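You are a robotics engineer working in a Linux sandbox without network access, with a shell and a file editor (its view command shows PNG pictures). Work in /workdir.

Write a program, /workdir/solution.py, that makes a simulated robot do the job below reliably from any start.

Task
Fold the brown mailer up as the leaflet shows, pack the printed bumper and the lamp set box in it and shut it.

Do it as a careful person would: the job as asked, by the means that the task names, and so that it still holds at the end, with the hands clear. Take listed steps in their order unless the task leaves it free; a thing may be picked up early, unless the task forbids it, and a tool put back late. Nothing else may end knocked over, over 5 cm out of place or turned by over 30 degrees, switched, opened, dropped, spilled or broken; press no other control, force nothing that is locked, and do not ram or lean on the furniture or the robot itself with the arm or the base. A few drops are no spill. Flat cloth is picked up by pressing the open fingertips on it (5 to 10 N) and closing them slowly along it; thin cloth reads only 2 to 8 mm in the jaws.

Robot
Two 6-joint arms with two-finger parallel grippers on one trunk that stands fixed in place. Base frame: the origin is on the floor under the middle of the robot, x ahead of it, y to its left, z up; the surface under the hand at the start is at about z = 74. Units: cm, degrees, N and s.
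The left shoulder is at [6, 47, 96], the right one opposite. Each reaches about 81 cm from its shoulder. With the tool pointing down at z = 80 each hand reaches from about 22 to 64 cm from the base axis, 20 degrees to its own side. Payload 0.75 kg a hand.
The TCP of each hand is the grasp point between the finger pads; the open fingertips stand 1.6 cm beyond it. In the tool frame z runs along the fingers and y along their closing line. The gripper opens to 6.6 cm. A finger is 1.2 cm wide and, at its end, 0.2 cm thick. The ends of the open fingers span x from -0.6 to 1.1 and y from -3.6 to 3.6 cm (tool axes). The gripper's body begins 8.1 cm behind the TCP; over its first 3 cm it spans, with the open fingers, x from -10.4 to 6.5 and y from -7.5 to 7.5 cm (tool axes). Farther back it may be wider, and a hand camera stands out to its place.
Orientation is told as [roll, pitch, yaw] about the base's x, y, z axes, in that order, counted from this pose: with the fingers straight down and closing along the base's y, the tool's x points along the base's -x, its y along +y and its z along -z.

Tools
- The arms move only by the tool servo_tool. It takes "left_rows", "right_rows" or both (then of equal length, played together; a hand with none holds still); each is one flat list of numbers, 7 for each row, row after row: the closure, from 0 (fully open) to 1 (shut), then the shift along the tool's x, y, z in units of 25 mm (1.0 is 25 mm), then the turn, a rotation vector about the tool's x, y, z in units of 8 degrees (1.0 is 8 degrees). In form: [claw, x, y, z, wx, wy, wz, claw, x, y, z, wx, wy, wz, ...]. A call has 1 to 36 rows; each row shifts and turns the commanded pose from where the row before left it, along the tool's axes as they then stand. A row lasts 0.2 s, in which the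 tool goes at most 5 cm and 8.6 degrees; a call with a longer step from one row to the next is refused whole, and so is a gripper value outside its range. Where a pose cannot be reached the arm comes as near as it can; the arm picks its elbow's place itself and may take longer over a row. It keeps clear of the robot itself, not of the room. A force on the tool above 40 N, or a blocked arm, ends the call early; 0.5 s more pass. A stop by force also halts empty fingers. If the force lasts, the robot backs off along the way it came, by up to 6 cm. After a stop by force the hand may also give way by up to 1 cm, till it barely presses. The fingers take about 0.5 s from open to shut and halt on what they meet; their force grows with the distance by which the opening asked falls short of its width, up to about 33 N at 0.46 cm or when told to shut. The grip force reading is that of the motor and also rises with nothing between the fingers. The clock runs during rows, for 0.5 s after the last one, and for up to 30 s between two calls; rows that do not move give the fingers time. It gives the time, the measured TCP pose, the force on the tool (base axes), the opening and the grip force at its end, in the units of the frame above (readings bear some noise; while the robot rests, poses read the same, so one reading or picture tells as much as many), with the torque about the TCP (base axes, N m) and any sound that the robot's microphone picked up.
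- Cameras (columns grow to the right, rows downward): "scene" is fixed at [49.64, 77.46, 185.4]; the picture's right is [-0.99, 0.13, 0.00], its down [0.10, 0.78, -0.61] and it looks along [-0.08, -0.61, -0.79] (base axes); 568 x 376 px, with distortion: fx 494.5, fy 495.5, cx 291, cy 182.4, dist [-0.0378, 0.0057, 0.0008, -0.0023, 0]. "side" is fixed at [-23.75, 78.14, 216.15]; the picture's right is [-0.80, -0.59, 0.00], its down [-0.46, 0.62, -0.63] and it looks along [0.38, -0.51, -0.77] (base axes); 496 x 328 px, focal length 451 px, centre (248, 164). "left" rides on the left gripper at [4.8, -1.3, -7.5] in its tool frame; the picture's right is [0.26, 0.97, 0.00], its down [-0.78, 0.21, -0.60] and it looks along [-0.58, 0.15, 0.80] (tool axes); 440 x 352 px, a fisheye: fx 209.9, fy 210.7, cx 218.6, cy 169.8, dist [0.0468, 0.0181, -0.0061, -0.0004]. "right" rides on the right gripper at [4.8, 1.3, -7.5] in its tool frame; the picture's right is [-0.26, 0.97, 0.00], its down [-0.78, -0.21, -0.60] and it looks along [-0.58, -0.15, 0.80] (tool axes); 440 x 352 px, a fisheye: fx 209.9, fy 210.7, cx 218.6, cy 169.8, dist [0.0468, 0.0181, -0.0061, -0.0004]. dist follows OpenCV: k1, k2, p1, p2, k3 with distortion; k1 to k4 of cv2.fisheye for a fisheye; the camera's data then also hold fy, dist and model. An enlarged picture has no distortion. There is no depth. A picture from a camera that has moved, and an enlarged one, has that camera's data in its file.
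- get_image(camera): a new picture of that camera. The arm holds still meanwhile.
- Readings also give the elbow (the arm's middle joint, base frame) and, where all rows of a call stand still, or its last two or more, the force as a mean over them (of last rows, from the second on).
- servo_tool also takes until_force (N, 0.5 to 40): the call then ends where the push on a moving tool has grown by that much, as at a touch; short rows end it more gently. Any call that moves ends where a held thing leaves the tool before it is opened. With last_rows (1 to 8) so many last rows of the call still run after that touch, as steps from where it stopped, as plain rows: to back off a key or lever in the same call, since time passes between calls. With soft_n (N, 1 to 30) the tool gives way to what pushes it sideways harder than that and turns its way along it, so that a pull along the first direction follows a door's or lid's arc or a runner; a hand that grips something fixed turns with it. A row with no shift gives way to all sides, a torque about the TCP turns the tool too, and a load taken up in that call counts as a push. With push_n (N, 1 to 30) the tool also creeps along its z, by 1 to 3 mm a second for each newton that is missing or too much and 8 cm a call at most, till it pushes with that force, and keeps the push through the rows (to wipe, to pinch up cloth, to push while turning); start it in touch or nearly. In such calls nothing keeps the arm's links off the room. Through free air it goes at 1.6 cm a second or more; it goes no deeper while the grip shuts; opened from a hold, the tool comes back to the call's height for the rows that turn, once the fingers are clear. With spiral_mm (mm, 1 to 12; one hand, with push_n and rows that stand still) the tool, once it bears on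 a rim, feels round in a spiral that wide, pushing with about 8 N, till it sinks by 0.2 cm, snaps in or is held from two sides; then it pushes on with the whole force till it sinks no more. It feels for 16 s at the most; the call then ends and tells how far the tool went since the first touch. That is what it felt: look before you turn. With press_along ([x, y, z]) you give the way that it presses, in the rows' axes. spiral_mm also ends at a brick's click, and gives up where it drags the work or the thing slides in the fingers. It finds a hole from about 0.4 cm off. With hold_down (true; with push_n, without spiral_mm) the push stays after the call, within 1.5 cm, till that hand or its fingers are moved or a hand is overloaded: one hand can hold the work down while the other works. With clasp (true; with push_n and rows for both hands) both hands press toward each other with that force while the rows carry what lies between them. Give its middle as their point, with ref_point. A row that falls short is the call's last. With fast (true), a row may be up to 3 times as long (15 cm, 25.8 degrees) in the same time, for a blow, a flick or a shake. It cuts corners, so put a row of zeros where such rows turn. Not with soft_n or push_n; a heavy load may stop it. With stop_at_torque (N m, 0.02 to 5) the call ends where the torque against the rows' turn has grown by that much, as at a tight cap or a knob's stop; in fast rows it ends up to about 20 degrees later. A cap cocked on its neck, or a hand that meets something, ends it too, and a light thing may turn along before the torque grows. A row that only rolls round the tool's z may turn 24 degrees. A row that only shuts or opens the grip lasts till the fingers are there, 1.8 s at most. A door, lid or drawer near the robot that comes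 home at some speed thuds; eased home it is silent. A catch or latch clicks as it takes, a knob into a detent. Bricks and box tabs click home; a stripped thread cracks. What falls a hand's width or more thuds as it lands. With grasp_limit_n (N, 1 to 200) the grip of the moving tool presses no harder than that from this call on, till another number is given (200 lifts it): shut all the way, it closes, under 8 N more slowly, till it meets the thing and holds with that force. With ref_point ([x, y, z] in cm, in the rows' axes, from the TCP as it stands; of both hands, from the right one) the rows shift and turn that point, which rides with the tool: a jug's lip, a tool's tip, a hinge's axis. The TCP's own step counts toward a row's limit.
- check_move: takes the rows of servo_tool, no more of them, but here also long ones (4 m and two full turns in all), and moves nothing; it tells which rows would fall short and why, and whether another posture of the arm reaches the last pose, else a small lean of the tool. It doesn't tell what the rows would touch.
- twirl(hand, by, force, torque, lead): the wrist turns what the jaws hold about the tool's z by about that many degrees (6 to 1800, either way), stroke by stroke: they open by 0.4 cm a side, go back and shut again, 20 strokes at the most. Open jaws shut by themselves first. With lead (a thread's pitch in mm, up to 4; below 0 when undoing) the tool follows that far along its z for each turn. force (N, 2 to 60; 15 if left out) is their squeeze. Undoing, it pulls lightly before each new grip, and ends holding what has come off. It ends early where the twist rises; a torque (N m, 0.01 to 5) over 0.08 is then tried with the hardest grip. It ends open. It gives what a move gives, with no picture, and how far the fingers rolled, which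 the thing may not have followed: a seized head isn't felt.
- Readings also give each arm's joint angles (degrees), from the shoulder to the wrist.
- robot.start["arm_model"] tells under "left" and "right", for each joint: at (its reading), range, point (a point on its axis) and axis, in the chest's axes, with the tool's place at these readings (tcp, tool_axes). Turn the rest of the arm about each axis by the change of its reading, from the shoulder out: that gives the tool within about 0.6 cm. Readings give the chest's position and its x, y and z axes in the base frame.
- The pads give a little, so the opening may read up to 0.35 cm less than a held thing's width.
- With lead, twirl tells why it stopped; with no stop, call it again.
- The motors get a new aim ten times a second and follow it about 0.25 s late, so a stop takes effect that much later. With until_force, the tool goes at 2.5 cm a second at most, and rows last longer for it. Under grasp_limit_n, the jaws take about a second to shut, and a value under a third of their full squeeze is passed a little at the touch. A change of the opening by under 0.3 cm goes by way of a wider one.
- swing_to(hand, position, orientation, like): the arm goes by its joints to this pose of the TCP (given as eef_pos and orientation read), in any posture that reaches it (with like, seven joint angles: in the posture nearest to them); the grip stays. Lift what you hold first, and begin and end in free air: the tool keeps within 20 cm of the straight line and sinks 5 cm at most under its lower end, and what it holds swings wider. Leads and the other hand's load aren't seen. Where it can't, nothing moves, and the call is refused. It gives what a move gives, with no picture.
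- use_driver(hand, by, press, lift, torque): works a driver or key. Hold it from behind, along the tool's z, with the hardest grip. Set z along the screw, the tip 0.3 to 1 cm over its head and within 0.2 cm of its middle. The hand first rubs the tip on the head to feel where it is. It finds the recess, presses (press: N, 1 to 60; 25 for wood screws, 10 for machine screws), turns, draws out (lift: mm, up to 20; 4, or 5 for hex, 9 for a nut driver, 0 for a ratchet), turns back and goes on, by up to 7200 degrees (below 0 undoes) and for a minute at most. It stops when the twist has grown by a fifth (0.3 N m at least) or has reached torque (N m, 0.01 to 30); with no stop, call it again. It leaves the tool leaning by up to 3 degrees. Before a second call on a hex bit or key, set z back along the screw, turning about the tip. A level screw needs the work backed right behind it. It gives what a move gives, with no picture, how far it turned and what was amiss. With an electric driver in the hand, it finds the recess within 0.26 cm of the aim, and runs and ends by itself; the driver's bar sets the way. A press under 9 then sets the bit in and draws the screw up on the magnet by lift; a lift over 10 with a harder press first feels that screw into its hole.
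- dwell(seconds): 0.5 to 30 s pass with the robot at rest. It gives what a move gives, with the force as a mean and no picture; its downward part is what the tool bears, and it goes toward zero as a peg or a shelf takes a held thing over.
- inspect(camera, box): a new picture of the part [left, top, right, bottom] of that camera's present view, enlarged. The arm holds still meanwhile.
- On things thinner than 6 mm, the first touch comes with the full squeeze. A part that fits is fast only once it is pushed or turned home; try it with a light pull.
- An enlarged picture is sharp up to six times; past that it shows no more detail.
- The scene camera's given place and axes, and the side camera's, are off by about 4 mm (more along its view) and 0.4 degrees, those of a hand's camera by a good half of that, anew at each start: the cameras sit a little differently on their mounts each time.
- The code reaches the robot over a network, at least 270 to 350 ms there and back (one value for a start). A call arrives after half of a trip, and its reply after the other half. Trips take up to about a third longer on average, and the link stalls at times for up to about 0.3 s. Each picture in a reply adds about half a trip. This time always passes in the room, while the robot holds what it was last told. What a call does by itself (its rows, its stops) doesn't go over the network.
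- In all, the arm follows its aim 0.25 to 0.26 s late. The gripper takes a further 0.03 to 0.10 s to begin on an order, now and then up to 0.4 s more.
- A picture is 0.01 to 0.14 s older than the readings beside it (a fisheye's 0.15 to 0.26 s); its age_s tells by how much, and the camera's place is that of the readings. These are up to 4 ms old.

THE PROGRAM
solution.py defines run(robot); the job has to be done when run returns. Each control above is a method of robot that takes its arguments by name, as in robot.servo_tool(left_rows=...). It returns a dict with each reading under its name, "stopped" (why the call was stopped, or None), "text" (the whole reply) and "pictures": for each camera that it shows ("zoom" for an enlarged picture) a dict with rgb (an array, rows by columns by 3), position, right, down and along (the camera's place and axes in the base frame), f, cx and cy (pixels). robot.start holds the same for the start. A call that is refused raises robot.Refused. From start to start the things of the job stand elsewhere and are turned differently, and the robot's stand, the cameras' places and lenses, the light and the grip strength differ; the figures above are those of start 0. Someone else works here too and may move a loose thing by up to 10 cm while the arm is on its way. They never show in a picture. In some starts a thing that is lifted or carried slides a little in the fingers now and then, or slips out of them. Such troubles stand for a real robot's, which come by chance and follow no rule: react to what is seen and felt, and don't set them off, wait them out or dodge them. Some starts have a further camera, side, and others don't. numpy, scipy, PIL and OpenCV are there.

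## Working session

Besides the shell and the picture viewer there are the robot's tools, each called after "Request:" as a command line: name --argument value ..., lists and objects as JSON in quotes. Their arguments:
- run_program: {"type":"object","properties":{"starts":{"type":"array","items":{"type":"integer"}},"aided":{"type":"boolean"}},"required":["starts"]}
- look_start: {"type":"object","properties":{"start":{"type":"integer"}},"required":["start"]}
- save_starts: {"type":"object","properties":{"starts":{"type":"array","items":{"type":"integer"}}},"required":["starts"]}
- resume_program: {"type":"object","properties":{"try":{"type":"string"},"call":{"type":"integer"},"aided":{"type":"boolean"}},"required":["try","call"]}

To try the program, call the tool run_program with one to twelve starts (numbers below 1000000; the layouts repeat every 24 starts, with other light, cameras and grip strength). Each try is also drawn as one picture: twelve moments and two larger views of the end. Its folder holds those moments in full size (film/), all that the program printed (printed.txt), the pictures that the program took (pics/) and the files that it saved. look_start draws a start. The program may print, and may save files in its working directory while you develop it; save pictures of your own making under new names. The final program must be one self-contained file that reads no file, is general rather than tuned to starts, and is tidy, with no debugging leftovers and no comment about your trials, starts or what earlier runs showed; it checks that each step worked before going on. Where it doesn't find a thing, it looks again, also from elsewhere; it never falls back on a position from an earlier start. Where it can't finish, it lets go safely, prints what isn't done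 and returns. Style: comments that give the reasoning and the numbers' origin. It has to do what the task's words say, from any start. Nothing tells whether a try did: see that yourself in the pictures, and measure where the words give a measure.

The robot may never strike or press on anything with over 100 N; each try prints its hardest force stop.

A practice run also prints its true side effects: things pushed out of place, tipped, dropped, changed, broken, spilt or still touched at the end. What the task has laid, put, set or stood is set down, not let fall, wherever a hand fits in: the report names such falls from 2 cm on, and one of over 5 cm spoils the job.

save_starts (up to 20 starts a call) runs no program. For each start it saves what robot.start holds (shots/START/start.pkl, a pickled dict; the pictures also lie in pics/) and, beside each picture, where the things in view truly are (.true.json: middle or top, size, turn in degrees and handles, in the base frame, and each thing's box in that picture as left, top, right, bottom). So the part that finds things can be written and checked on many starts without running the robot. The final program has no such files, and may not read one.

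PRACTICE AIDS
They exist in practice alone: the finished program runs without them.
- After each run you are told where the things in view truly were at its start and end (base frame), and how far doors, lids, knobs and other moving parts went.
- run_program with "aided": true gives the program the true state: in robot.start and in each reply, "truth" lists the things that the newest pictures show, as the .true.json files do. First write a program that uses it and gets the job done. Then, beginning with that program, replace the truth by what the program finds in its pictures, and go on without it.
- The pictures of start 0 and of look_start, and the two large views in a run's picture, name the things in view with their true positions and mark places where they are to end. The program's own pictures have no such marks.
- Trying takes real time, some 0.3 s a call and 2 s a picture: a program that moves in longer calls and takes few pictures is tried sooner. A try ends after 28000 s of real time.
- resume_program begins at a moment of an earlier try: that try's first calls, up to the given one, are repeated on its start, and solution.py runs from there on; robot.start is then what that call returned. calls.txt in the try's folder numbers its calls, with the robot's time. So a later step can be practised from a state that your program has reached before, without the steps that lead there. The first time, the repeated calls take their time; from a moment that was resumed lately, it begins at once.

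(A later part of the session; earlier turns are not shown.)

Request:
run_program --starts '[78,3,5,9,15,19]' --aided true

```text
start 78: the program ran to its end; ended at 554 s after 275 calls; force stops 25, the hardest at 53 N; side effects: mailer front is still touched; mailer right inner is still touched; picture: runs/065_start78/film.png
truly, at the start (base frame, cm): brown mailer middle [37.9, 1.3, 74.1], turned -96.0 degrees; printed bumper middle [34.1, 37.5, 74.8], turned 142.0 degrees; brown mailer inside top [38.3, 1.3, 74.3], turned -96.0 degrees; lamp set box middle [33.5, -26.6, 74.9], turned -78.0 degrees; brown mailer left front ear middle [31.1, 12.8, 74.1], turned to -0.0 degrees (shut 90.0, open 0.0); brown mailer left outer wall middle [39.1, 13.0, 74.1], turned to -0.0 degrees (shut 90.0, open 0.0); brown mailer left wall top middle [39.4, 16.2, 74.1], turned to -0.0 degrees (shut 90.0, open 0.0); brown mailer left inner wall middle [39.7, 19.3, 74.1], turned to -0.0 degrees (shut 90.0, open 0.0); brown mailer front wall middle [29.9, 2.1, 74.1], turned to 0.0 degrees (shut 90.0, open 0.0); brown mailer left back ear middle [46.8, 11.2, 74.1], turned to 0.0 degrees (shut 90.0, open 0.0); brown mailer back wall middle [45.9, 0.5, 74.1], turned to -0.0 degrees (shut 90.0, open 0.0); brown mailer right front ear middle [28.9, -8.6, 74.1], turned to -0.0 degrees (shut 90.0, open 0.0); brown mailer left lid wing middle [54.8, 9.4, 74.1], turned to 0.0 degrees (shut 90.0, open 0.0); brown mailer right outer wall middle [36.7, -10.4, 74.1], turned to -0.0 degrees (shut 90.0, open 0.0); brown mailer right wall top middle [36.3, -13.6, 74.1], turned to -0.0 degrees (shut 90.0, open 0.0); brown mailer right inner wall middle [36.0, -16.7, 74.1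], turned to -0.0 degrees (shut 90.0, open 0.0)
truly, at the end (base frame, cm): brown mailer middle [45.3, 2.5, 74.2], turned -86.0 degrees; printed bumper middle [34.1, 37.5, 74.8], turned 142.0 degrees; brown mailer inside top [45.7, 2.5, 74.3], turned -86.0 degrees; lamp set box middle [33.5, -26.6, 74.9], turned -78.0 degrees; brown mailer left front ear middle [41.5, 12.1, 76.8], turned to 54.4 degrees (shut 90.0, open 0.0); brown mailer front wall middle [40.3, 2.2, 77.0], turned to 92.4 degrees (shut 90.0, open 0.0); brown mailer right inner wall middle [46.0, -7.0, 80.5], turned to 70.2 degrees (shut 90.0, open 0.0); brown mailer right front ear middle [43.1, -6.0, 76.8], turned to 94.0 degrees (shut 90.0, open 0.0); brown mailer right wall top middle [46.1, -9.7, 79.2], turned to 36.4 degrees (shut 90.0, open 0.0); brown mailer right outer wall middle [46.0, -8.0, 76.5], turned to 54.4 degrees (shut 90.0, open 0.0); brown mailer left back ear middle [48.0, 10.8, 77.1], turned to 99.7 degrees (shut 90.0, open 0.0); brown mailer left outer wall middle [44.6, 14.2, 74.2], turned to 0.3 degrees (shut 90.0, open 0.0); brown mailer right back ear middle [49.0, -5.4, 77.1], turned to 100.3 degrees (shut 90.0, open 0.0); brown mailer left wall top middle [44.4, 17.5, 74.2], turned to 0.5 degrees (shut 90.0, open 0.0); brown mailer back wall middle [50.7, 2.9, 77.1], turned to 85.4 degrees (shut 90.0, open 0.0); brown mailer right lid wing middle [52.0, -6.9, 84.9], turned to 1.2 degrees (shut 90.0, open 0.0)
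truly, parts that move: brown mailer left front ear turns from 90 (shut) to 0 (open) degrees: -0 at the start, -38.6 to 95.5 on the way, 54.4 at the end; brown mailer left outer wall turns from 90 (shut) to 0 (open) degrees: -0 at the start, -0 to 3.1 on the way, 0.3 at the end; brown mailer left wall top turns from 90 (shut) to 0 (open) degrees: -0 at the start, -0.1 to 0.8 on the way, 0.5 at the end; brown mailer left inner wall turns from 90 (shut) to 0 (open) degrees: -0 at the start, -0 to 0.6 on the way, 0.5 at the end; brown mailer front wall turns from 90 (shut) to 0 (open) degrees: 0 at the start, 0 to 139.8 on the way, 92.4 at the end; brown mailer left back ear turns from 90 (shut) to 0 (open) degrees: 0 at the start, -75.1 to 172 on the way, 99.7 at the end; brown mailer back wall turns from 90 (shut) to 0 (open) degrees: -0 at the start, -0.2 to 146.2 on the way, 85.4 at the end; brown mailer right front ear turns from 90 (shut) to 0 (open) degrees: -0 at the start, -6.8 to 172 on the way, 94 at the end

start 3: the program ran to its end; ended at 557 s after 273 calls; force stops 0; side effects: mailer front is still touched; mailer left front ear is still touched; picture: runs/065_start3/film.png
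truly, at the start (base frame, cm): brown mailer middle [38.5, 1.7, 74.1], turned -55.0 degrees; printed bumper middle [32.6, 30.7, 74.8], turned 170.0 degrees; brown mailer inside top [38.8, 1.9, 74.3], turned -55.0 degrees; lamp set box middle [45.3, -28.2, 74.9], turned 13.0 degrees; brown mailer left outer wall middle [31.8, 11.3, 74.1], turned to -0.0 degrees (shut 90.0, open 0.0); brown mailer right front ear middle [38.1, -11.7, 74.1], turned to -0.0 degrees (shut 90.0, open 0.0); brown mailer left wall top middle [30.0, 14.0, 74.1], turned to -0.0 degrees (shut 90.0, open 0.0); brown mailer left inner wall middle [28.2, 16.6, 74.1], turned to -0.0 degrees (shut 90.0, open 0.0); brown mailer left back ear middle [38.9, 15.0, 74.1], turned to 0.0 degrees (shut 90.0, open 0.0); brown mailer front wall middle [31.9, -2.9, 74.1], turned to 0.0 degrees (shut 90.0, open 0.0); brown mailer left front ear middle [25.9, 6.0, 74.1], turned to -0.0 degrees (shut 90.0, open 0.0); brown mailer right outer wall middle [45.2, -8.0, 74.1], turned to -0.0 degrees (shut 90.0, open 0.0); brown mailer right wall top middle [47.0, -10.7, 74.1], turned to -0.0 degrees (shut 90.0, open 0.0); brown mailer back wall middle [45.1, 6.2, 74.1], turned to -0.0 degrees (shut 90.0, open 0.0); brown mailer left lid wing middle [46.1, 18.8, 74.1], turned to 0.0 degrees (shut 90.0, open 0.0); brown mailer right inner wall middle [48.8, -13.3, 74.1], turned to -0.0 degrees (shut 90.0, open 0.0)
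truly, at the end (base frame, cm): brown mailer middle [40.8, -1.7, 74.2], turned -89.0 degrees; printed bumper middle [32.6, 30.7, 74.8], turned 170.0 degrees; brown mailer inside top [41.2, -1.7, 74.3], turned -89.0 degrees; lamp set box middle [45.3, -28.2, 74.9], turned 13.0 degrees; brown mailer left front ear middle [37.8, 7.5, 76.8], turned to 70.1 degrees (shut 90.0, open 0.0); brown mailer right front ear middle [36.9, -12.3, 76.9], turned to 23.4 degrees (shut 90.0, open 0.0); brown mailer front wall middle [35.8, -1.8, 77.0], turned to 92.2 degrees (shut 90.0, open 0.0); brown mailer right back ear middle [44.3, -9.7, 77.2], turned to 100.1 degrees (shut 90.0, open 0.0); brown mailer right outer wall middle [41.0, -13.5, 74.3], turned to 2.1 degrees (shut 90.0, open 0.0); brown mailer left outer wall middle [40.7, 10.0, 74.2], turned to 0.9 degrees (shut 90.0, open 0.0); brown mailer left back ear middle [44.1, 6.4, 77.2], turned to 100.0 degrees (shut 90.0, open 0.0); brown mailer right lid wing middle [47.7, -11.4, 84.9], turned to 1.1 degrees (shut 90.0, open 0.0); brown mailer right inner wall middle [41.1, -18.2, 77.3], turned to 11.3 degrees (shut 90.0, open 0.0); brown mailer right wall top middle [41.1, -16.6, 74.6], turned to 47.1 degrees (shut 90.0, open 0.0); brown mailer left wall top middle [40.6, 13.3, 74.2], turned to 0.2 degrees (shut 90.0, open 0.0); brown mailer back wall middle [46.4, -1.6, 77.0], turned to 81.5 degrees (shut 90.0, open 0.0)
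truly, parts that move: brown mailer left outer wall turns from 90 (shut) to 0 (open) degrees: -0 at the start, -0 to 5.6 on the way, 0.9 at the end; brown mailer right front ear turns from 90 (shut) to 0 (open) degrees: -0 at the start, -6.7 to 95.5 on the way, 23.4 at the end; brown mailer left wall top turns from 90 (shut) to 0 (open) degrees: -0 at the start, -0 to 0.3 on the way, 0.2 at the end; brown mailer left inner wall turns from 90 (shut) to 0 (open) degrees: -0 at the start, -0 to 0.1 on the way, 0.1 at the end; brown mailer left back ear turns from 90 (shut) to 0 (open) degrees: 0 at the start, -75.7 to 172 on the way, 100 at the end; brown mailer front wall turns from 90 (shut) to 0 (open) degrees: 0 at the start, 0 to 139.7 on the way, 92.2 at the end; brown mailer left front ear turns from 90 (shut) to 0 (open) degrees: -0 at the start, -38.9 to 172 on the way, 70.1 at the end; brown mailer right outer wall turns from 90 (shut) to 0 (open) degrees: -0 at the start, -7.8 to 23.7 on the way, 2.1 at the end

start 5: the program ran to its end; ended at 76 s after 51 calls; force stops 0; side effects: none; picture: runs/065_start5/film.png
truly, at the start (base frame, cm): brown mailer middle [37.4, -5.8, 74.1], turned -104.0 degrees; printed bumper middle [51.5, 25.8, 74.8], turned -1.0 degrees; brown mailer inside top [37.8, -5.9, 74.3], turned -104.0 degrees; lamp set box middle [46.0, -27.3, 74.9], turned -160.0 degrees; brown mailer right outer wall middle [34.5, -17.2, 74.1], turned to -0.0 degrees (shut 90.0, open 0.0); brown mailer right wall top middle [33.7, -20.3, 74.1], turned to -0.0 degrees (shut 90.0, open 0.0); brown mailer right back ear middle [42.4, -18.2, 74.1], turned to 0.0 degrees (shut 90.0, open 0.0); brown mailer right inner wall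 middle [32.9, -23.4, 74.1], turned to -0.0 degrees (shut 90.0, open 0.0); brown mailer left front ear middle [32.4, 6.6, 74.1], turned to -0.0 degrees (shut 90.0, open 0.0); brown mailer left outer wall middle [40.3, 5.6, 74.1], turned to -0.0 degrees (shut 90.0, open 0.0); brown mailer left wall top middle [41.1, 8.7, 74.1], turned to -0.0 degrees (shut 90.0, open 0.0); brown mailer right front ear middle [27.1, -14.2, 74.1], turned to -0.0 degrees (shut 90.0, open 0.0); brown mailer left inner wall middle [41.9, 11.8, 74.1], turned to -0.0 degrees (shut 90.0, open 0.0); brown mailer right lid wing middle [50.4, -19.3, 74.1], turned to 0.0 degrees (shut 90.0, open 0.0); brown mailer back wall middle [45.2, -7.8, 74.1], turned to -0.0 degrees (shut 90.0, open 0.0); brown mailer front wall middle [29.6, -3.8, 74.1], turned to 0.0 degrees (shut 90.0, open 0.0)
truly, at the end (base frame, cm): brown mailer middle [36.5, 1.3, 74.2], turned -93.0 degrees; printed bumper middle [51.5, 25.8, 74.8], turned -1.0 degrees; brown mailer inside top [36.9, 1.2, 74.3], turned -93.0 degrees; lamp set box middle [46.0, -27.3, 74.9], turned -160.0 degrees; brown mailer right outer wall middle [35.8, -10.5, 74.2], turned to 0.0 degrees (shut 90.0, open 0.0); brown mailer left outer wall middle [37.1, 13.0, 74.2], turned to -0.0 degrees (shut 90.0, open 0.0); brown mailer right wall top middle [35.6, -13.7, 74.2], turned to 0.1 degrees (shut 90.0, open 0.0); brown mailer right back ear middle [43.7, -9.9, 74.2], turned to 0.0 degrees (shut 90.0, open 0.0); brown mailer left wall top middle [37.3, 16.2, 74.2], turned to 0.1 degrees (shut 90.0, open 0.0); brown mailer right inner wall middle [35.4, -16.8, 74.2], turned to -0.0 degrees (shut 90.0, open 0.0); brown mailer left back ear middle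 [45.0, 11.5, 74.2], turned to 0.0 degrees (shut 90.0, open 0.0); brown mailer left inner wall middle [37.5, 19.4, 74.2], turned to -0.0 degrees (shut 90.0, open 0.0); brown mailer left front ear middle [29.2, 12.4, 74.2], turned to 0.0 degrees (shut 90.0, open 0.0); brown mailer right front ear middle [27.9, -9.0, 74.2], turned to 0.0 degrees (shut 90.0, open 0.0); brown mailer back wall middle [44.5, 0.8, 74.2], turned to 0.0 degrees (shut 90.0, open 0.0); brown mailer front wall middle [28.5, 1.7, 74.2], turned to 0.2 degrees (shut 90.0, open 0.0)
truly, parts that move: brown mailer right outer wall turns from 90 (shut) to 0 (open) degrees: -0 at the start, -0 to -0 on the way, 0 at the end; brown mailer right wall top turns from 90 (shut) to 0 (open) degrees: -0 at the start, -0 to 0.1 on the way, 0.1 at the end; brown mailer right back ear turns from 90 (shut) to 0 (open) degrees: 0 at the start, 0 to 0.1 on the way, 0 at the end; brown mailer right inner wall turns from 90 (shut) to 0 (open) degrees: -0 at the start, -0 to -0 on the way, -0 at the end; brown mailer left front ear turns from 90 (shut) to 0 (open) degrees: -0 at the start, -0 to -0 on the way, 0 at the end; brown mailer left outer wall turns from 90 (shut) to 0 (open) degrees: -0 at the start, -0 to -0 on the way, -0 at the end; brown mailer left wall top turns from 90 (shut) to 0 (open) degrees: -0 at the start, -0 to 0.1 on the way, 0.1 at the end; brown mailer right front ear turns from 90 (shut) to 0 (open) degrees: -0 at the start, -0 to -0 on the way, 0 at the end

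start 9: the program ran to its end; ended at 520 s after 260 calls; force stops 1, the hardest at 40 N; side effects: mailer front is still touched; picture: runs/065_start9/film.png
truly, at the start (base frame, cm): brown mailer middle [37.9, -11.2, 74.1], turned -86.0 degrees; printed bumper middle [49.3, 27.1, 74.8], turned 28.0 degrees; brown mailer inside top [38.3, -11.2, 74.3], turned -86.0 degrees; lamp set box middle [38.9, -43.6, 74.9], turned 179.0 degrees; brown mailer right inner wall middle [39.1, -29.3, 74.1], turned to -0.0 degrees (shut 90.0, open 0.0); brown mailer right wall top middle [38.9, -26.1, 74.1], turned to -0.0 degrees (shut 90.0, open 0.0); brown mailer right outer wall middle [38.7, -22.9, 74.1], turned to -0.0 degrees (shut 90.0, open 0.0); brown mailer right back ear middle [46.5, -21.4, 74.1], turned to 0.0 degrees (shut 90.0, open 0.0); brown mailer left front ear middle [29.3, -1.0, 74.1], turned to -0.0 degrees (shut 90.0, open 0.0); brown mailer right lid wing middle [54.5, -19.9, 74.1], turned to 0.0 degrees (shut 90.0, open 0.0); brown mailer right front ear middle [30.7, -22.4, 74.1], turned to -0.0 degrees (shut 90.0, open 0.0); brown mailer left wall top middle [36.9, 3.8, 74.1], turned to -0.0 degrees (shut 90.0, open 0.0); brown mailer left outer wall middle [37.1, 0.5, 74.1], turned to -0.0 degrees (shut 90.0, open 0.0); brown mailer left inner wall middle [36.7, 6.9, 74.1], turned to -0.0 degrees (shut 90.0, open 0.0); brown mailer front wall middle [29.9, -11.7, 74.1], turned to 0.0 degrees (shut 90.0, open 0.0); brown mailer back wall middle [46.0, -10.6, 74.1], turned to -0.0 degrees (shut 90.0, open 0.0)
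truly, at the end (base frame, cm): brown mailer middle [41.7, -0.9, 74.5], turned -90.0 degrees; printed bumper middle [49.3, 27.1, 74.8], turned 28.0 degrees; brown mailer inside top [42.1, -0.9, 74.6], turned -90.0 degrees; lamp set box middle [38.9, -43.6, 74.9], turned 179.0 degrees; brown mailer left front ear middle [38.4, 9.0, 77.6], turned to 48.9 degrees (shut 90.0, open 0.0); brown mailer right front ear middle [37.9, -11.2, 76.9], turned to 40.1 degrees (shut 90.0, open 0.0); brown mailer front wall middle [36.6, -1.0, 77.4], turned to 91.1 degrees (shut 90.0, open 0.0); brown mailer right back ear middle [45.0, -9.1, 77.3], turned to 100.0 degrees (shut 90.0, open 0.0); brown mailer right outer wall middle [41.6, -12.7, 74.2], turned to 2.6 degrees (shut 90.0, open 0.0); brown mailer left outer wall middle [41.8, 10.8, 74.9], turned to 0.4 degrees (shut 90.0, open 0.0); brown mailer left back ear middle [45.2, 7.0, 77.8], turned to 99.9 degrees (shut 90.0, open 0.0); brown mailer right lid wing middle [48.6, -11.1, 84.8], turned to 1.2 degrees (shut 90.0, open 0.0); brown mailer right inner wall middle [41.5, -17.5, 77.1], turned to 7.1 degrees (shut 90.0, open 0.0); brown mailer right wall top middle [41.5, -15.8, 74.5], turned to 48.6 degrees (shut 90.0, open 0.0); brown mailer left wall top middle [41.8, 14.1, 75.0], turned to 0.6 degrees (shut 90.0, open 0.0); brown mailer back wall middle [47.3, -1.1, 77.3], turned to 80.4 degrees (shut 90.0, open 0.0)
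truly, parts that move: brown mailer right inner wall turns from 90 (shut) to 0 (open) degrees: -0 at the start, -4.4 to 72.9 on the way, 7.1 at the end; brown mailer right wall top turns from 90 (shut) to 0 (open) degrees: -0 at the start, -0.5 to 88.9 on the way, 48.6 at the end; brown mailer right outer wall turns from 90 (shut) to 0 (open) degrees: -0 at the start, -16.3 to 13 on the way, 2.6 at the end; brown mailer right back ear turns from 90 (shut) to 0 (open) degrees: 0 at the start, -25.2 to 172 on the way, 100 at the end; brown mailer left front ear turns from 90 (shut) to 0 (open) degrees: -0 at the start, -39.2 to 95.5 on the way, 48.9 at the end; brown mailer right lid wing turns from 90 (shut) to 0 (open) degrees: 0 at the start, 0 to 1.4 on the way, 1.2 at the end; brown mailer right front ear turns from 90 (shut) to 0 (open) degrees: -0 at the start, -8.4 to 95.5 on the way, 40.1 at the end; brown mailer left wall top turns from 90 (shut) to 0 (open) degrees: -0 at the start, -0.1 to 0.8 on the way, 0.6 at the end

start 15: the program ran to its end; ended at 165 s after 100 calls; force stops 0; side effects: none; picture: runs/065_start15/film.png
truly, at the start (base frame, cm): brown mailer middle [43.9, 8.3, 74.1], turned 124.0 degrees; printed bumper middle [50.9, 31.4, 74.8], turned 151.0 degrees; brown mailer inside top [43.6, 8.0, 74.3], turned 124.0 degrees; lamp set box middle [43.5, -33.7, 74.9], turned 157.0 degrees; brown mailer left lid wing middle [36.2, -8.8, 74.1], turned to 0.0 degrees (shut 90.0, open 0.0); brown mailer right front ear middle [44.5, 21.6, 74.1], turned to -0.0 degrees (shut 90.0, open 0.0); brown mailer right inner wall middle [33.8, 23.3, 74.1], turned to -0.0 degrees (shut 90.0, open 0.0); brown mailer right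 wall top middle [35.6, 20.7, 74.1], turned to -0.0 degrees (shut 90.0, open 0.0); brown mailer lid middle [30.7, -0.6, 74.1], turned to -0.0 degrees (shut 90.0, open 0.0); brown mailer right outer wall middle [37.4, 18.0, 74.1], turned to -0.0 degrees (shut 90.0, open 0.0); brown mailer left back ear middle [43.4, -5.1, 74.1], turned to 0.0 degrees (shut 90.0, open 0.0); brown mailer tuck flap middle [24.5, -4.8, 74.1], turned to -0.0 degrees (shut 90.0, open 0.0); beadlock ring middle [40.5, 42.5, 74.3], turned -90.0 degrees; front rim half middle [50.0, 42.5, 75.3], turned -75.0 degrees; brown mailer back wall middle [37.3, 3.8, 74.1], turned to -0.0 degrees (shut 90.0, open 0.0); centre cap middle [32.5, 44.5, 74.5], turned -90.0 degrees
truly, at the end (base frame, cm): brown mailer middle [38.5, 3.2, 74.2], turned -167.0 degrees; printed bumper middle [50.9, 31.4, 74.8], turned 151.0 degrees; brown mailer inside top [38.6, 2.8, 74.3], turned -167.0 degrees; lamp set box middle [43.5, -33.7, 74.9], turned 157.0 degrees; brown mailer back wall middle [40.3, -4.7, 74.2], turned to 0.0 degrees (shut 90.0, open 0.0); brown mailer front wall middle [36.8, 11.0, 74.2], turned to 0.1 degrees (shut 90.0, open 0.0); brown mailer right back ear middle [29.8, -6.9, 74.2], turned to 0.2 degrees (shut 90.0, open 0.0); brown mailer right front ear middle [26.3, 8.6, 74.2], turned to 0.1 degrees (shut 90.0, open 0.0); brown mailer right outer wall middle [27.1, 0.6, 74.2], turned to 0.0 degrees (shut 90.0, open 0.0); brown mailer lid middle [42.0, -12.4, 74.2], turned to -0.0 degrees (shut 90.0, open 0.0); brown mailer right wall top middle [23.9, -0.1, 74.2], turned to 0.1 degrees (shut 90.0, open 0.0); brown mailer left back ear middle [50.7, -2.2, 74.2], turned to 0.3 degrees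 (shut 90.0, open 0.0); brown mailer right lid wing middle [32.5, -14.5, 74.2], turned to 0.1 degrees (shut 90.0, open 0.0); brown mailer left outer wall middle [50.0, 5.8, 74.2], turned to 0.0 degrees (shut 90.0, open 0.0); brown mailer right inner wall middle [20.8, -0.8, 74.2], turned to -0.0 degrees (shut 90.0, open 0.0); brown mailer left lid wing middle [51.6, -10.2, 74.2], turned to 0.2 degrees (shut 90.0, open 0.0)
truly, parts that move: brown mailer left lid wing turns from 90 (shut) to 0 (open) degrees: 0 at the start, 0 to 0.2 on the way, 0.2 at the end; brown mailer right front ear turns from 90 (shut) to 0 (open) degrees: -0 at the start, -0 to 0.1 on the way, 0.1 at the end; brown mailer right inner wall turns from 90 (shut) to 0 (open) degrees: -0 at the start, -0 to -0 on the way, -0 at the end; brown mailer right wall top turns from 90 (shut) to 0 (open) degrees: -0 at the start, -0 to 0.2 on the way, 0.1 at the end; brown mailer lid turns from 90 (shut) to 0 (open) degrees: -0 at the start, -0 to 0.1 on the way, -0 at the end; brown mailer right outer wall turns from 90 (shut) to 0 (open) degrees: -0 at the start, -0 to 0.1 on the way, 0 at the end; brown mailer left back ear turns from 90 (shut) to 0 (open) degrees: 0 at the start, 0 to 0.4 on the way, 0.3 at the end; brown mailer tuck flap turns from 90 (shut) to 0 (open) degrees: -0 at the start, -0 to -0 on the way, 0 at the end

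start 19: the program ran to its end; ended at 165 s after 100 calls; force stops 1, the hardest at 40 N; side effects: none; picture: runs/065_start19/film.png
truly, at the start (base frame, cm): brown mailer middle [46.2, 12.6, 74.1], turned -176.0 degrees; printed bumper middle [43.4, 37.0, 74.8], turned 115.0 degrees; brown mailer inside top [46.2, 12.2, 74.3], turned -176.0 degrees; lamp set box middle [57.8, -23.7, 74.9], turned -38.0 degrees; brown mailer right lid wing middle [37.5, -4.1, 74.1], turned to 0.0 degrees (shut 90.0, open 0.0); brown mailer right back ear middle [36.0, 3.9, 74.1], turned to 0.0 degrees (shut 90.0, open 0.0); brown mailer tuck flap middle [47.8, -10.8, 74.1], turned to -0.0 degrees (shut 90.0, open 0.0); brown mailer lid middle [47.3, -3.3, 74.1], turned to -0.0 degrees (shut 90.0, open 0.0); brown mailer back wall middle [46.7, 4.5, 74.1], turned to -0.0 degrees (shut 90.0, open 0.0); brown mailer right outer wall middle [34.4, 11.7, 74.1], turned to -0.0 degrees (shut 90.0, open 0.0); brown mailer right wall top middle [31.2, 11.5, 74.1], turned to -0.0 degrees (shut 90.0, open 0.0); brown mailer right inner wall middle [28.1, 11.3, 74.1], turned to -0.0 degrees (shut 90.0, open 0.0); brown mailer left lid wing middle [57.1, -2.7, 74.1], turned to 0.0 degrees (shut 90.0, open 0.0); brown mailer right front ear middle [34.9, 19.7, 74.1], turned to -0.0 degrees (shut 90.0, open 0.0); brown mailer left back ear middle [57.4, 5.4, 74.1], turned to 0.0 degrees (shut 90.0, open 0.0); brown mailer front wall middle [45.6, 20.6, 74.1], turned to 0.0 degrees (shut 90.0, open 0.0)
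truly, at the end (base frame, cm): brown mailer middle [41.4, 8.0, 74.2], turned -125.0 degrees; printed bumper middle [43.4, 37.0, 74.8], turned 115.0 degrees; brown mailer inside top [41.7, 7.8, 74.3], turned -125.0 degrees; lamp set box middle [57.8, -23.7, 74.9], turned -38.0 degrees; brown mailer right wall top middle [32.7, -4.2, 74.2], turned to 1.2 degrees (shut 90.0, open 0.0); brown mailer right outer wall middle [34.6, -1.6, 74.1], turned to -0.0 degrees (shut 90.0, open 0.0); brown mailer right inner wall middle [30.9, -6.8, 74.2], turned to -0.0 degrees (shut 90.0, open 0.0); brown mailer front wall middle [34.9, 12.6, 74.2], turned to 0.0 degrees (shut 90.0, open 0.0); brown mailer right back ear middle [41.6, -5.3, 74.2], turned to 0.3 degrees (shut 90.0, open 0.0); brown mailer right front ear middle [28.7, 3.8, 74.2], turned to 0.4 degrees (shut 90.0, open 0.0); brown mailer left front ear middle [41.2, 21.3, 74.2], turned to 0.2 degrees (shut 90.0, open 0.0); brown mailer back wall middle [48.0, 3.3, 74.2], turned to 0.0 degrees (shut 90.0, open 0.0); brown mailer right lid wing middle [48.7, -9.3, 74.2], turned to 0.3 degrees (shut 90.0, open 0.0); brown mailer left outer wall middle [48.2, 17.6, 74.2], turned to 0.0 degrees (shut 90.0, open 0.0); brown mailer lid middle [54.4, -1.3, 74.2], turned to -0.0 degrees (shut 90.0, open 0.0); brown mailer left wall top middle [50.1, 20.2, 74.2], turned to -0.0 degrees (shut 90.0, open 0.0)
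truly, parts that move: brown mailer right lid wing turns from 90 (shut) to 0 (open) degrees: 0 at the start, 0 to 0.3 on the way, 0.3 at the end; brown mailer right back ear turns from 90 (shut) to 0 (open) degrees: 0 at the start, 0 to 0.3 on the way, 0.3 at the end; brown mailer tuck flap turns from 90 (shut) to 0 (open) degrees: -0 at the start, -0 to 0.4 on the way, 0.4 at the end; brown mailer lid turns from 90 (shut) to 0 (open) degrees: -0 at the start, -0 to -0 on the way, -0 at the end; brown mailer back wall turns from 90 (shut) to 0 (open) degrees: -0 at the start, -0.1 to -0 on the way, 0 at the end; brown mailer right outer wall turns from 90 (shut) to 0 (open) degrees: -0 at the start, -0.1 to 0.2 on the way, -0 at the end; brown mailer right wall top turns from 90 (shut) to 0 (open) degrees: -0 at the start, -0 to 1.2 on the way, 1.2 at the end; brown mailer right inner wall turns from 90 (shut) to 0 (open) degrees: -0 at the start, -0 to -0 on the way, -0 at the end
```

```bash
cd /workdir; for d in runs/065*; do echo == $d; grep -E "GAUGE|heard|STATE|UNFIN|ITEM|40 N|missed|again" $d/log.txt | grep -v "^[0-9]* again |l.*w0.1" | sed -E 's/!!.*//; s/\(array.*//' | cut -c1-150; tail -3 $d/printed.txt; done
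```

```text
== runs/065_start15
GAUGE [ -1.56218709  -1.68236651 -87.49363884]
UNFINISHED the front wall is not up
   STATE  
== runs/065_start19
   STOP 17 stopped in row 5 (right hand): the force on the tool passed its limit at 40 N (the readings are from after the stop); the commanded pose is
   TEXT 17 stops so far: 1, the hardest at 40 N
GAUGE [  4.18924953   5.46172021 -35.6575045 ]
UNFINISHED the front wall is not up
   STATE Rt1 
== runs/065_start3
GAUGE [-0.45344215 -0.50282553 -0.26434098]
65 again |l -6.0,8.6,3.3 e0.1,-0.1,0.2 F6,-16,-8 w0.20 |box -0.4,-0.4 -0 t3 F22
   STATE F83 Lfe5 Rbe1 Rfe-1 Rw1 
102 again |l 6.5,9.4,3.2 e0.3,0.1,0.2 F5,-5,-4 w0.20 |box 0.0,-0.2 -0 t1 B21 Lbe71 Ro1
   STATE B86 F83 Lbe-22 Lfe4 Rbe-8 Rfe-1 Rw1 
   STATE B85 F93 Lbe100 Lfe101 Lw1 Rbe-8 Rfe-1 Rw1 
   STATE B83 F93 Lbe100 Lfe94 Lw1 Rbe100 Rfe55 Rw1 
213 again |r -1.4,-7.4,5.9 e0.1,0.3,0.1 F-10,-10,2 w3.38 |box -0.5,-0.7 -1 Lfe76
233 again |r -1.4,-7.3,5.8 e0.0,0.4,0.1 F-11,-11,2 w3.44 |box -0.5,-0.8 -1
253 again |r -1.6,-7.6,5.9 e-0.1,0.1,0.2 F-12,-11,1 w3.39 |box -0.5,-0.8 -1
273 again |r -1.3,-8.0,5.6 e0.1,-0.3,-0.1 F-11,-11,2 w3.41 |box -0.6,-0.9 -1
UNFINISHED the right side wall has not clicked home
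   STATE B82 F92 Lbe100 Lfe70 Lw1 Rbe100 Rfe23 Ri11 Ro2 Rt47 Rw1 
== runs/065_start5
UNFINISHED the mailer could not be slid into place
   STATE  
== runs/065_start78
GAUGE [-0.00371202  0.07733882 -0.62514059]
   STATE F83 Lfe6 Rbe1 Rfe-1 Rw1 
   STATE B86 F82 Lbe-22 Lfe3 Rbe-10 Rfe-1 Ro-1 Rw1 
   STATE B84 F93 Lbe100 Lfe55 Lw1 Rbe-10 Rfe-1 Rw1 
153 missed |r -5.9,-15.5,3.7 e-0.1,-0.0,0.1 F8,4,-13 w2.53 |box 0.3,0.1 -1 Rfe94
   STATE B82 F92 Lbe100 Lfe55 Lw1 Rbe100 Rfe94 Rw1 
215 again |r -1.2,-7.6,5.8 e0.3,0.1,0.1 F-11,-12,1 w3.45 |box -0.0,-0.4 -1 B85 Rbe101 Ro90
   STOP 220 stopped in row 3 (right hand): the force on the tool passed its limit at 40 N (the readings are from after the stop); the commanded pose i
   TEXT 220 stops so far: 1, the hardest at 40 N
   STOP 221 stopped in row 6 (right hand): the force on the tool passed its limit at 40 N (the readings are from after the stop); the commanded pose i
   TEXT 221 stops so far: 2, the hardest at 40 N
   STOP 222 stopped in row 6 (right hand): the force on the tool passed its limit at 40 N (the readings are from after the stop); the commanded pose i
   TEXT 222 stops so far: 3, the hardest at 40 N
   STOP 230 stopped in row 4 (right hand): the force on the tool passed its limit at 40 N (the readings are from after the stop); the commanded pose i
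235 again |r -1.4,-7.6,5.9 e0.0,0.1,0.2 F-12,-11,2 w3.39 |box 1.1,0.4 0 Rbe101 Ro82
   STOP 241 stopped in row 3 (right hand): the force on the tool passed its limit at 40 N (the readings are from after the stop); the commanded pose i
   STOP 242 stopped in row 6 (right hand): the force on the tool passed its limit at 40 N (the readings are from after the stop); the commanded pose i
   STOP 247 stopped in row 9 (right hand): the force on the tool passed its limit at 40 N (the readings are from after the stop); the commanded pose i
   STOP 249 stopped in row 3 (right hand): the force on the tool passed its limit at 40 N (the readings are from after the stop); the commanded pose i
   STOP 250 stopped in row 4 (right hand): the force on the tool passed its limit at 40 N (the readings are from after the stop); the commanded pose i
255 again |r -1.4,-7.5,5.9 e0.1,0.1,0.2 F-11,-11,1 w3.43 |box 2.5,1.7 0 Rbe96 Ri73 Ro70
   STOP 260 stopped in row 3 (right hand): the force on the tool passed its limit at 40 N (the readings are from after the stop); the commanded pose i
   STOP 261 stopped in row 6 (right hand): the force on the tool passed its limit at 40 N (the readings are from after the stop); the commanded pose i
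   STOP 262 stopped in row 7 (right hand): the force on the tool passed its limit at 40 N (the readings are from after the stop); the commanded pose i
   STOP 269 stopped in row 4 (right hand): the force on the tool passed its limit at 40 N (the readings are from after the stop); the commanded pose i
275 again |r -1.3,-7.6,6.1 e0.1,0.1,0.4 F-12,-12,3 w3.43 |box 3.8,2.9 1 Ro54
UNFINISHED the right side wall has not clicked home
   STATE B85 F92 Lbe100 Lfe54 Rbe100 Rfe94 Ri70 Ro54 Rt36 Rw1 
== runs/065_start9
GAUGE [-0.10775519 -0.1020884   0.66538607]
   STATE F83 Lfe5 Rbe1 Rfe-1 Rw1 
89 again |l 6.1,9.5,3.0 e-0.1,0.0,-0.0 F-0,-2,-4 w0.21 |box 0.2,0.2 1 t1 B23 Lbe71
   STATE B86 F83 Lbe-23 Lfe4 Rbe-11 Rfe-1 Ro-2 Rw1 
   STATE B83 F92 Lbe100 Lfe55 Lw1 Rbe-11 Rfe-1 Rw1 
   STATE B84 F93 Lbe100 Lfe55 Lw1 Rbe100 Rfe55 Rw1 
   STOP 170 stopped in row 9 (right hand): the force on the tool passed its limit at 40 N (the readings are from after the stop); the commanded pose i
   TEXT 170 stops so far: 1, the hardest at 40 N
200 again |r -1.4,-7.5,5.9 e0.0,0.2,0.2 F-10,-11,2 w3.33 |box 0.3,-0.2 -1 t2
220 again |r -1.5,-7.6,5.9 e-0.0,0.1,0.2 F-10,-10,3 w3.39 |box 0.3,-0.2 -1 t2
240 again |r -1.3,-7.5,5.9 e0.1,0.1,0.2 F-10,-11,2 w3.36 |box 0.3,-0.2 -1 t2
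260 again |r -1.3,-7.5,6.0 e0.2,0.2,0.3 F-10,-10,2 w3.38 |box 0.3,-0.2 -1 t2
UNFINISHED the right side wall has not clicked home
   STATE B80 F91 Lbe100 Lfe49 Lw1 Rbe100 Rfe40 Ri7 Ro3 Rt49 Rw1 
```

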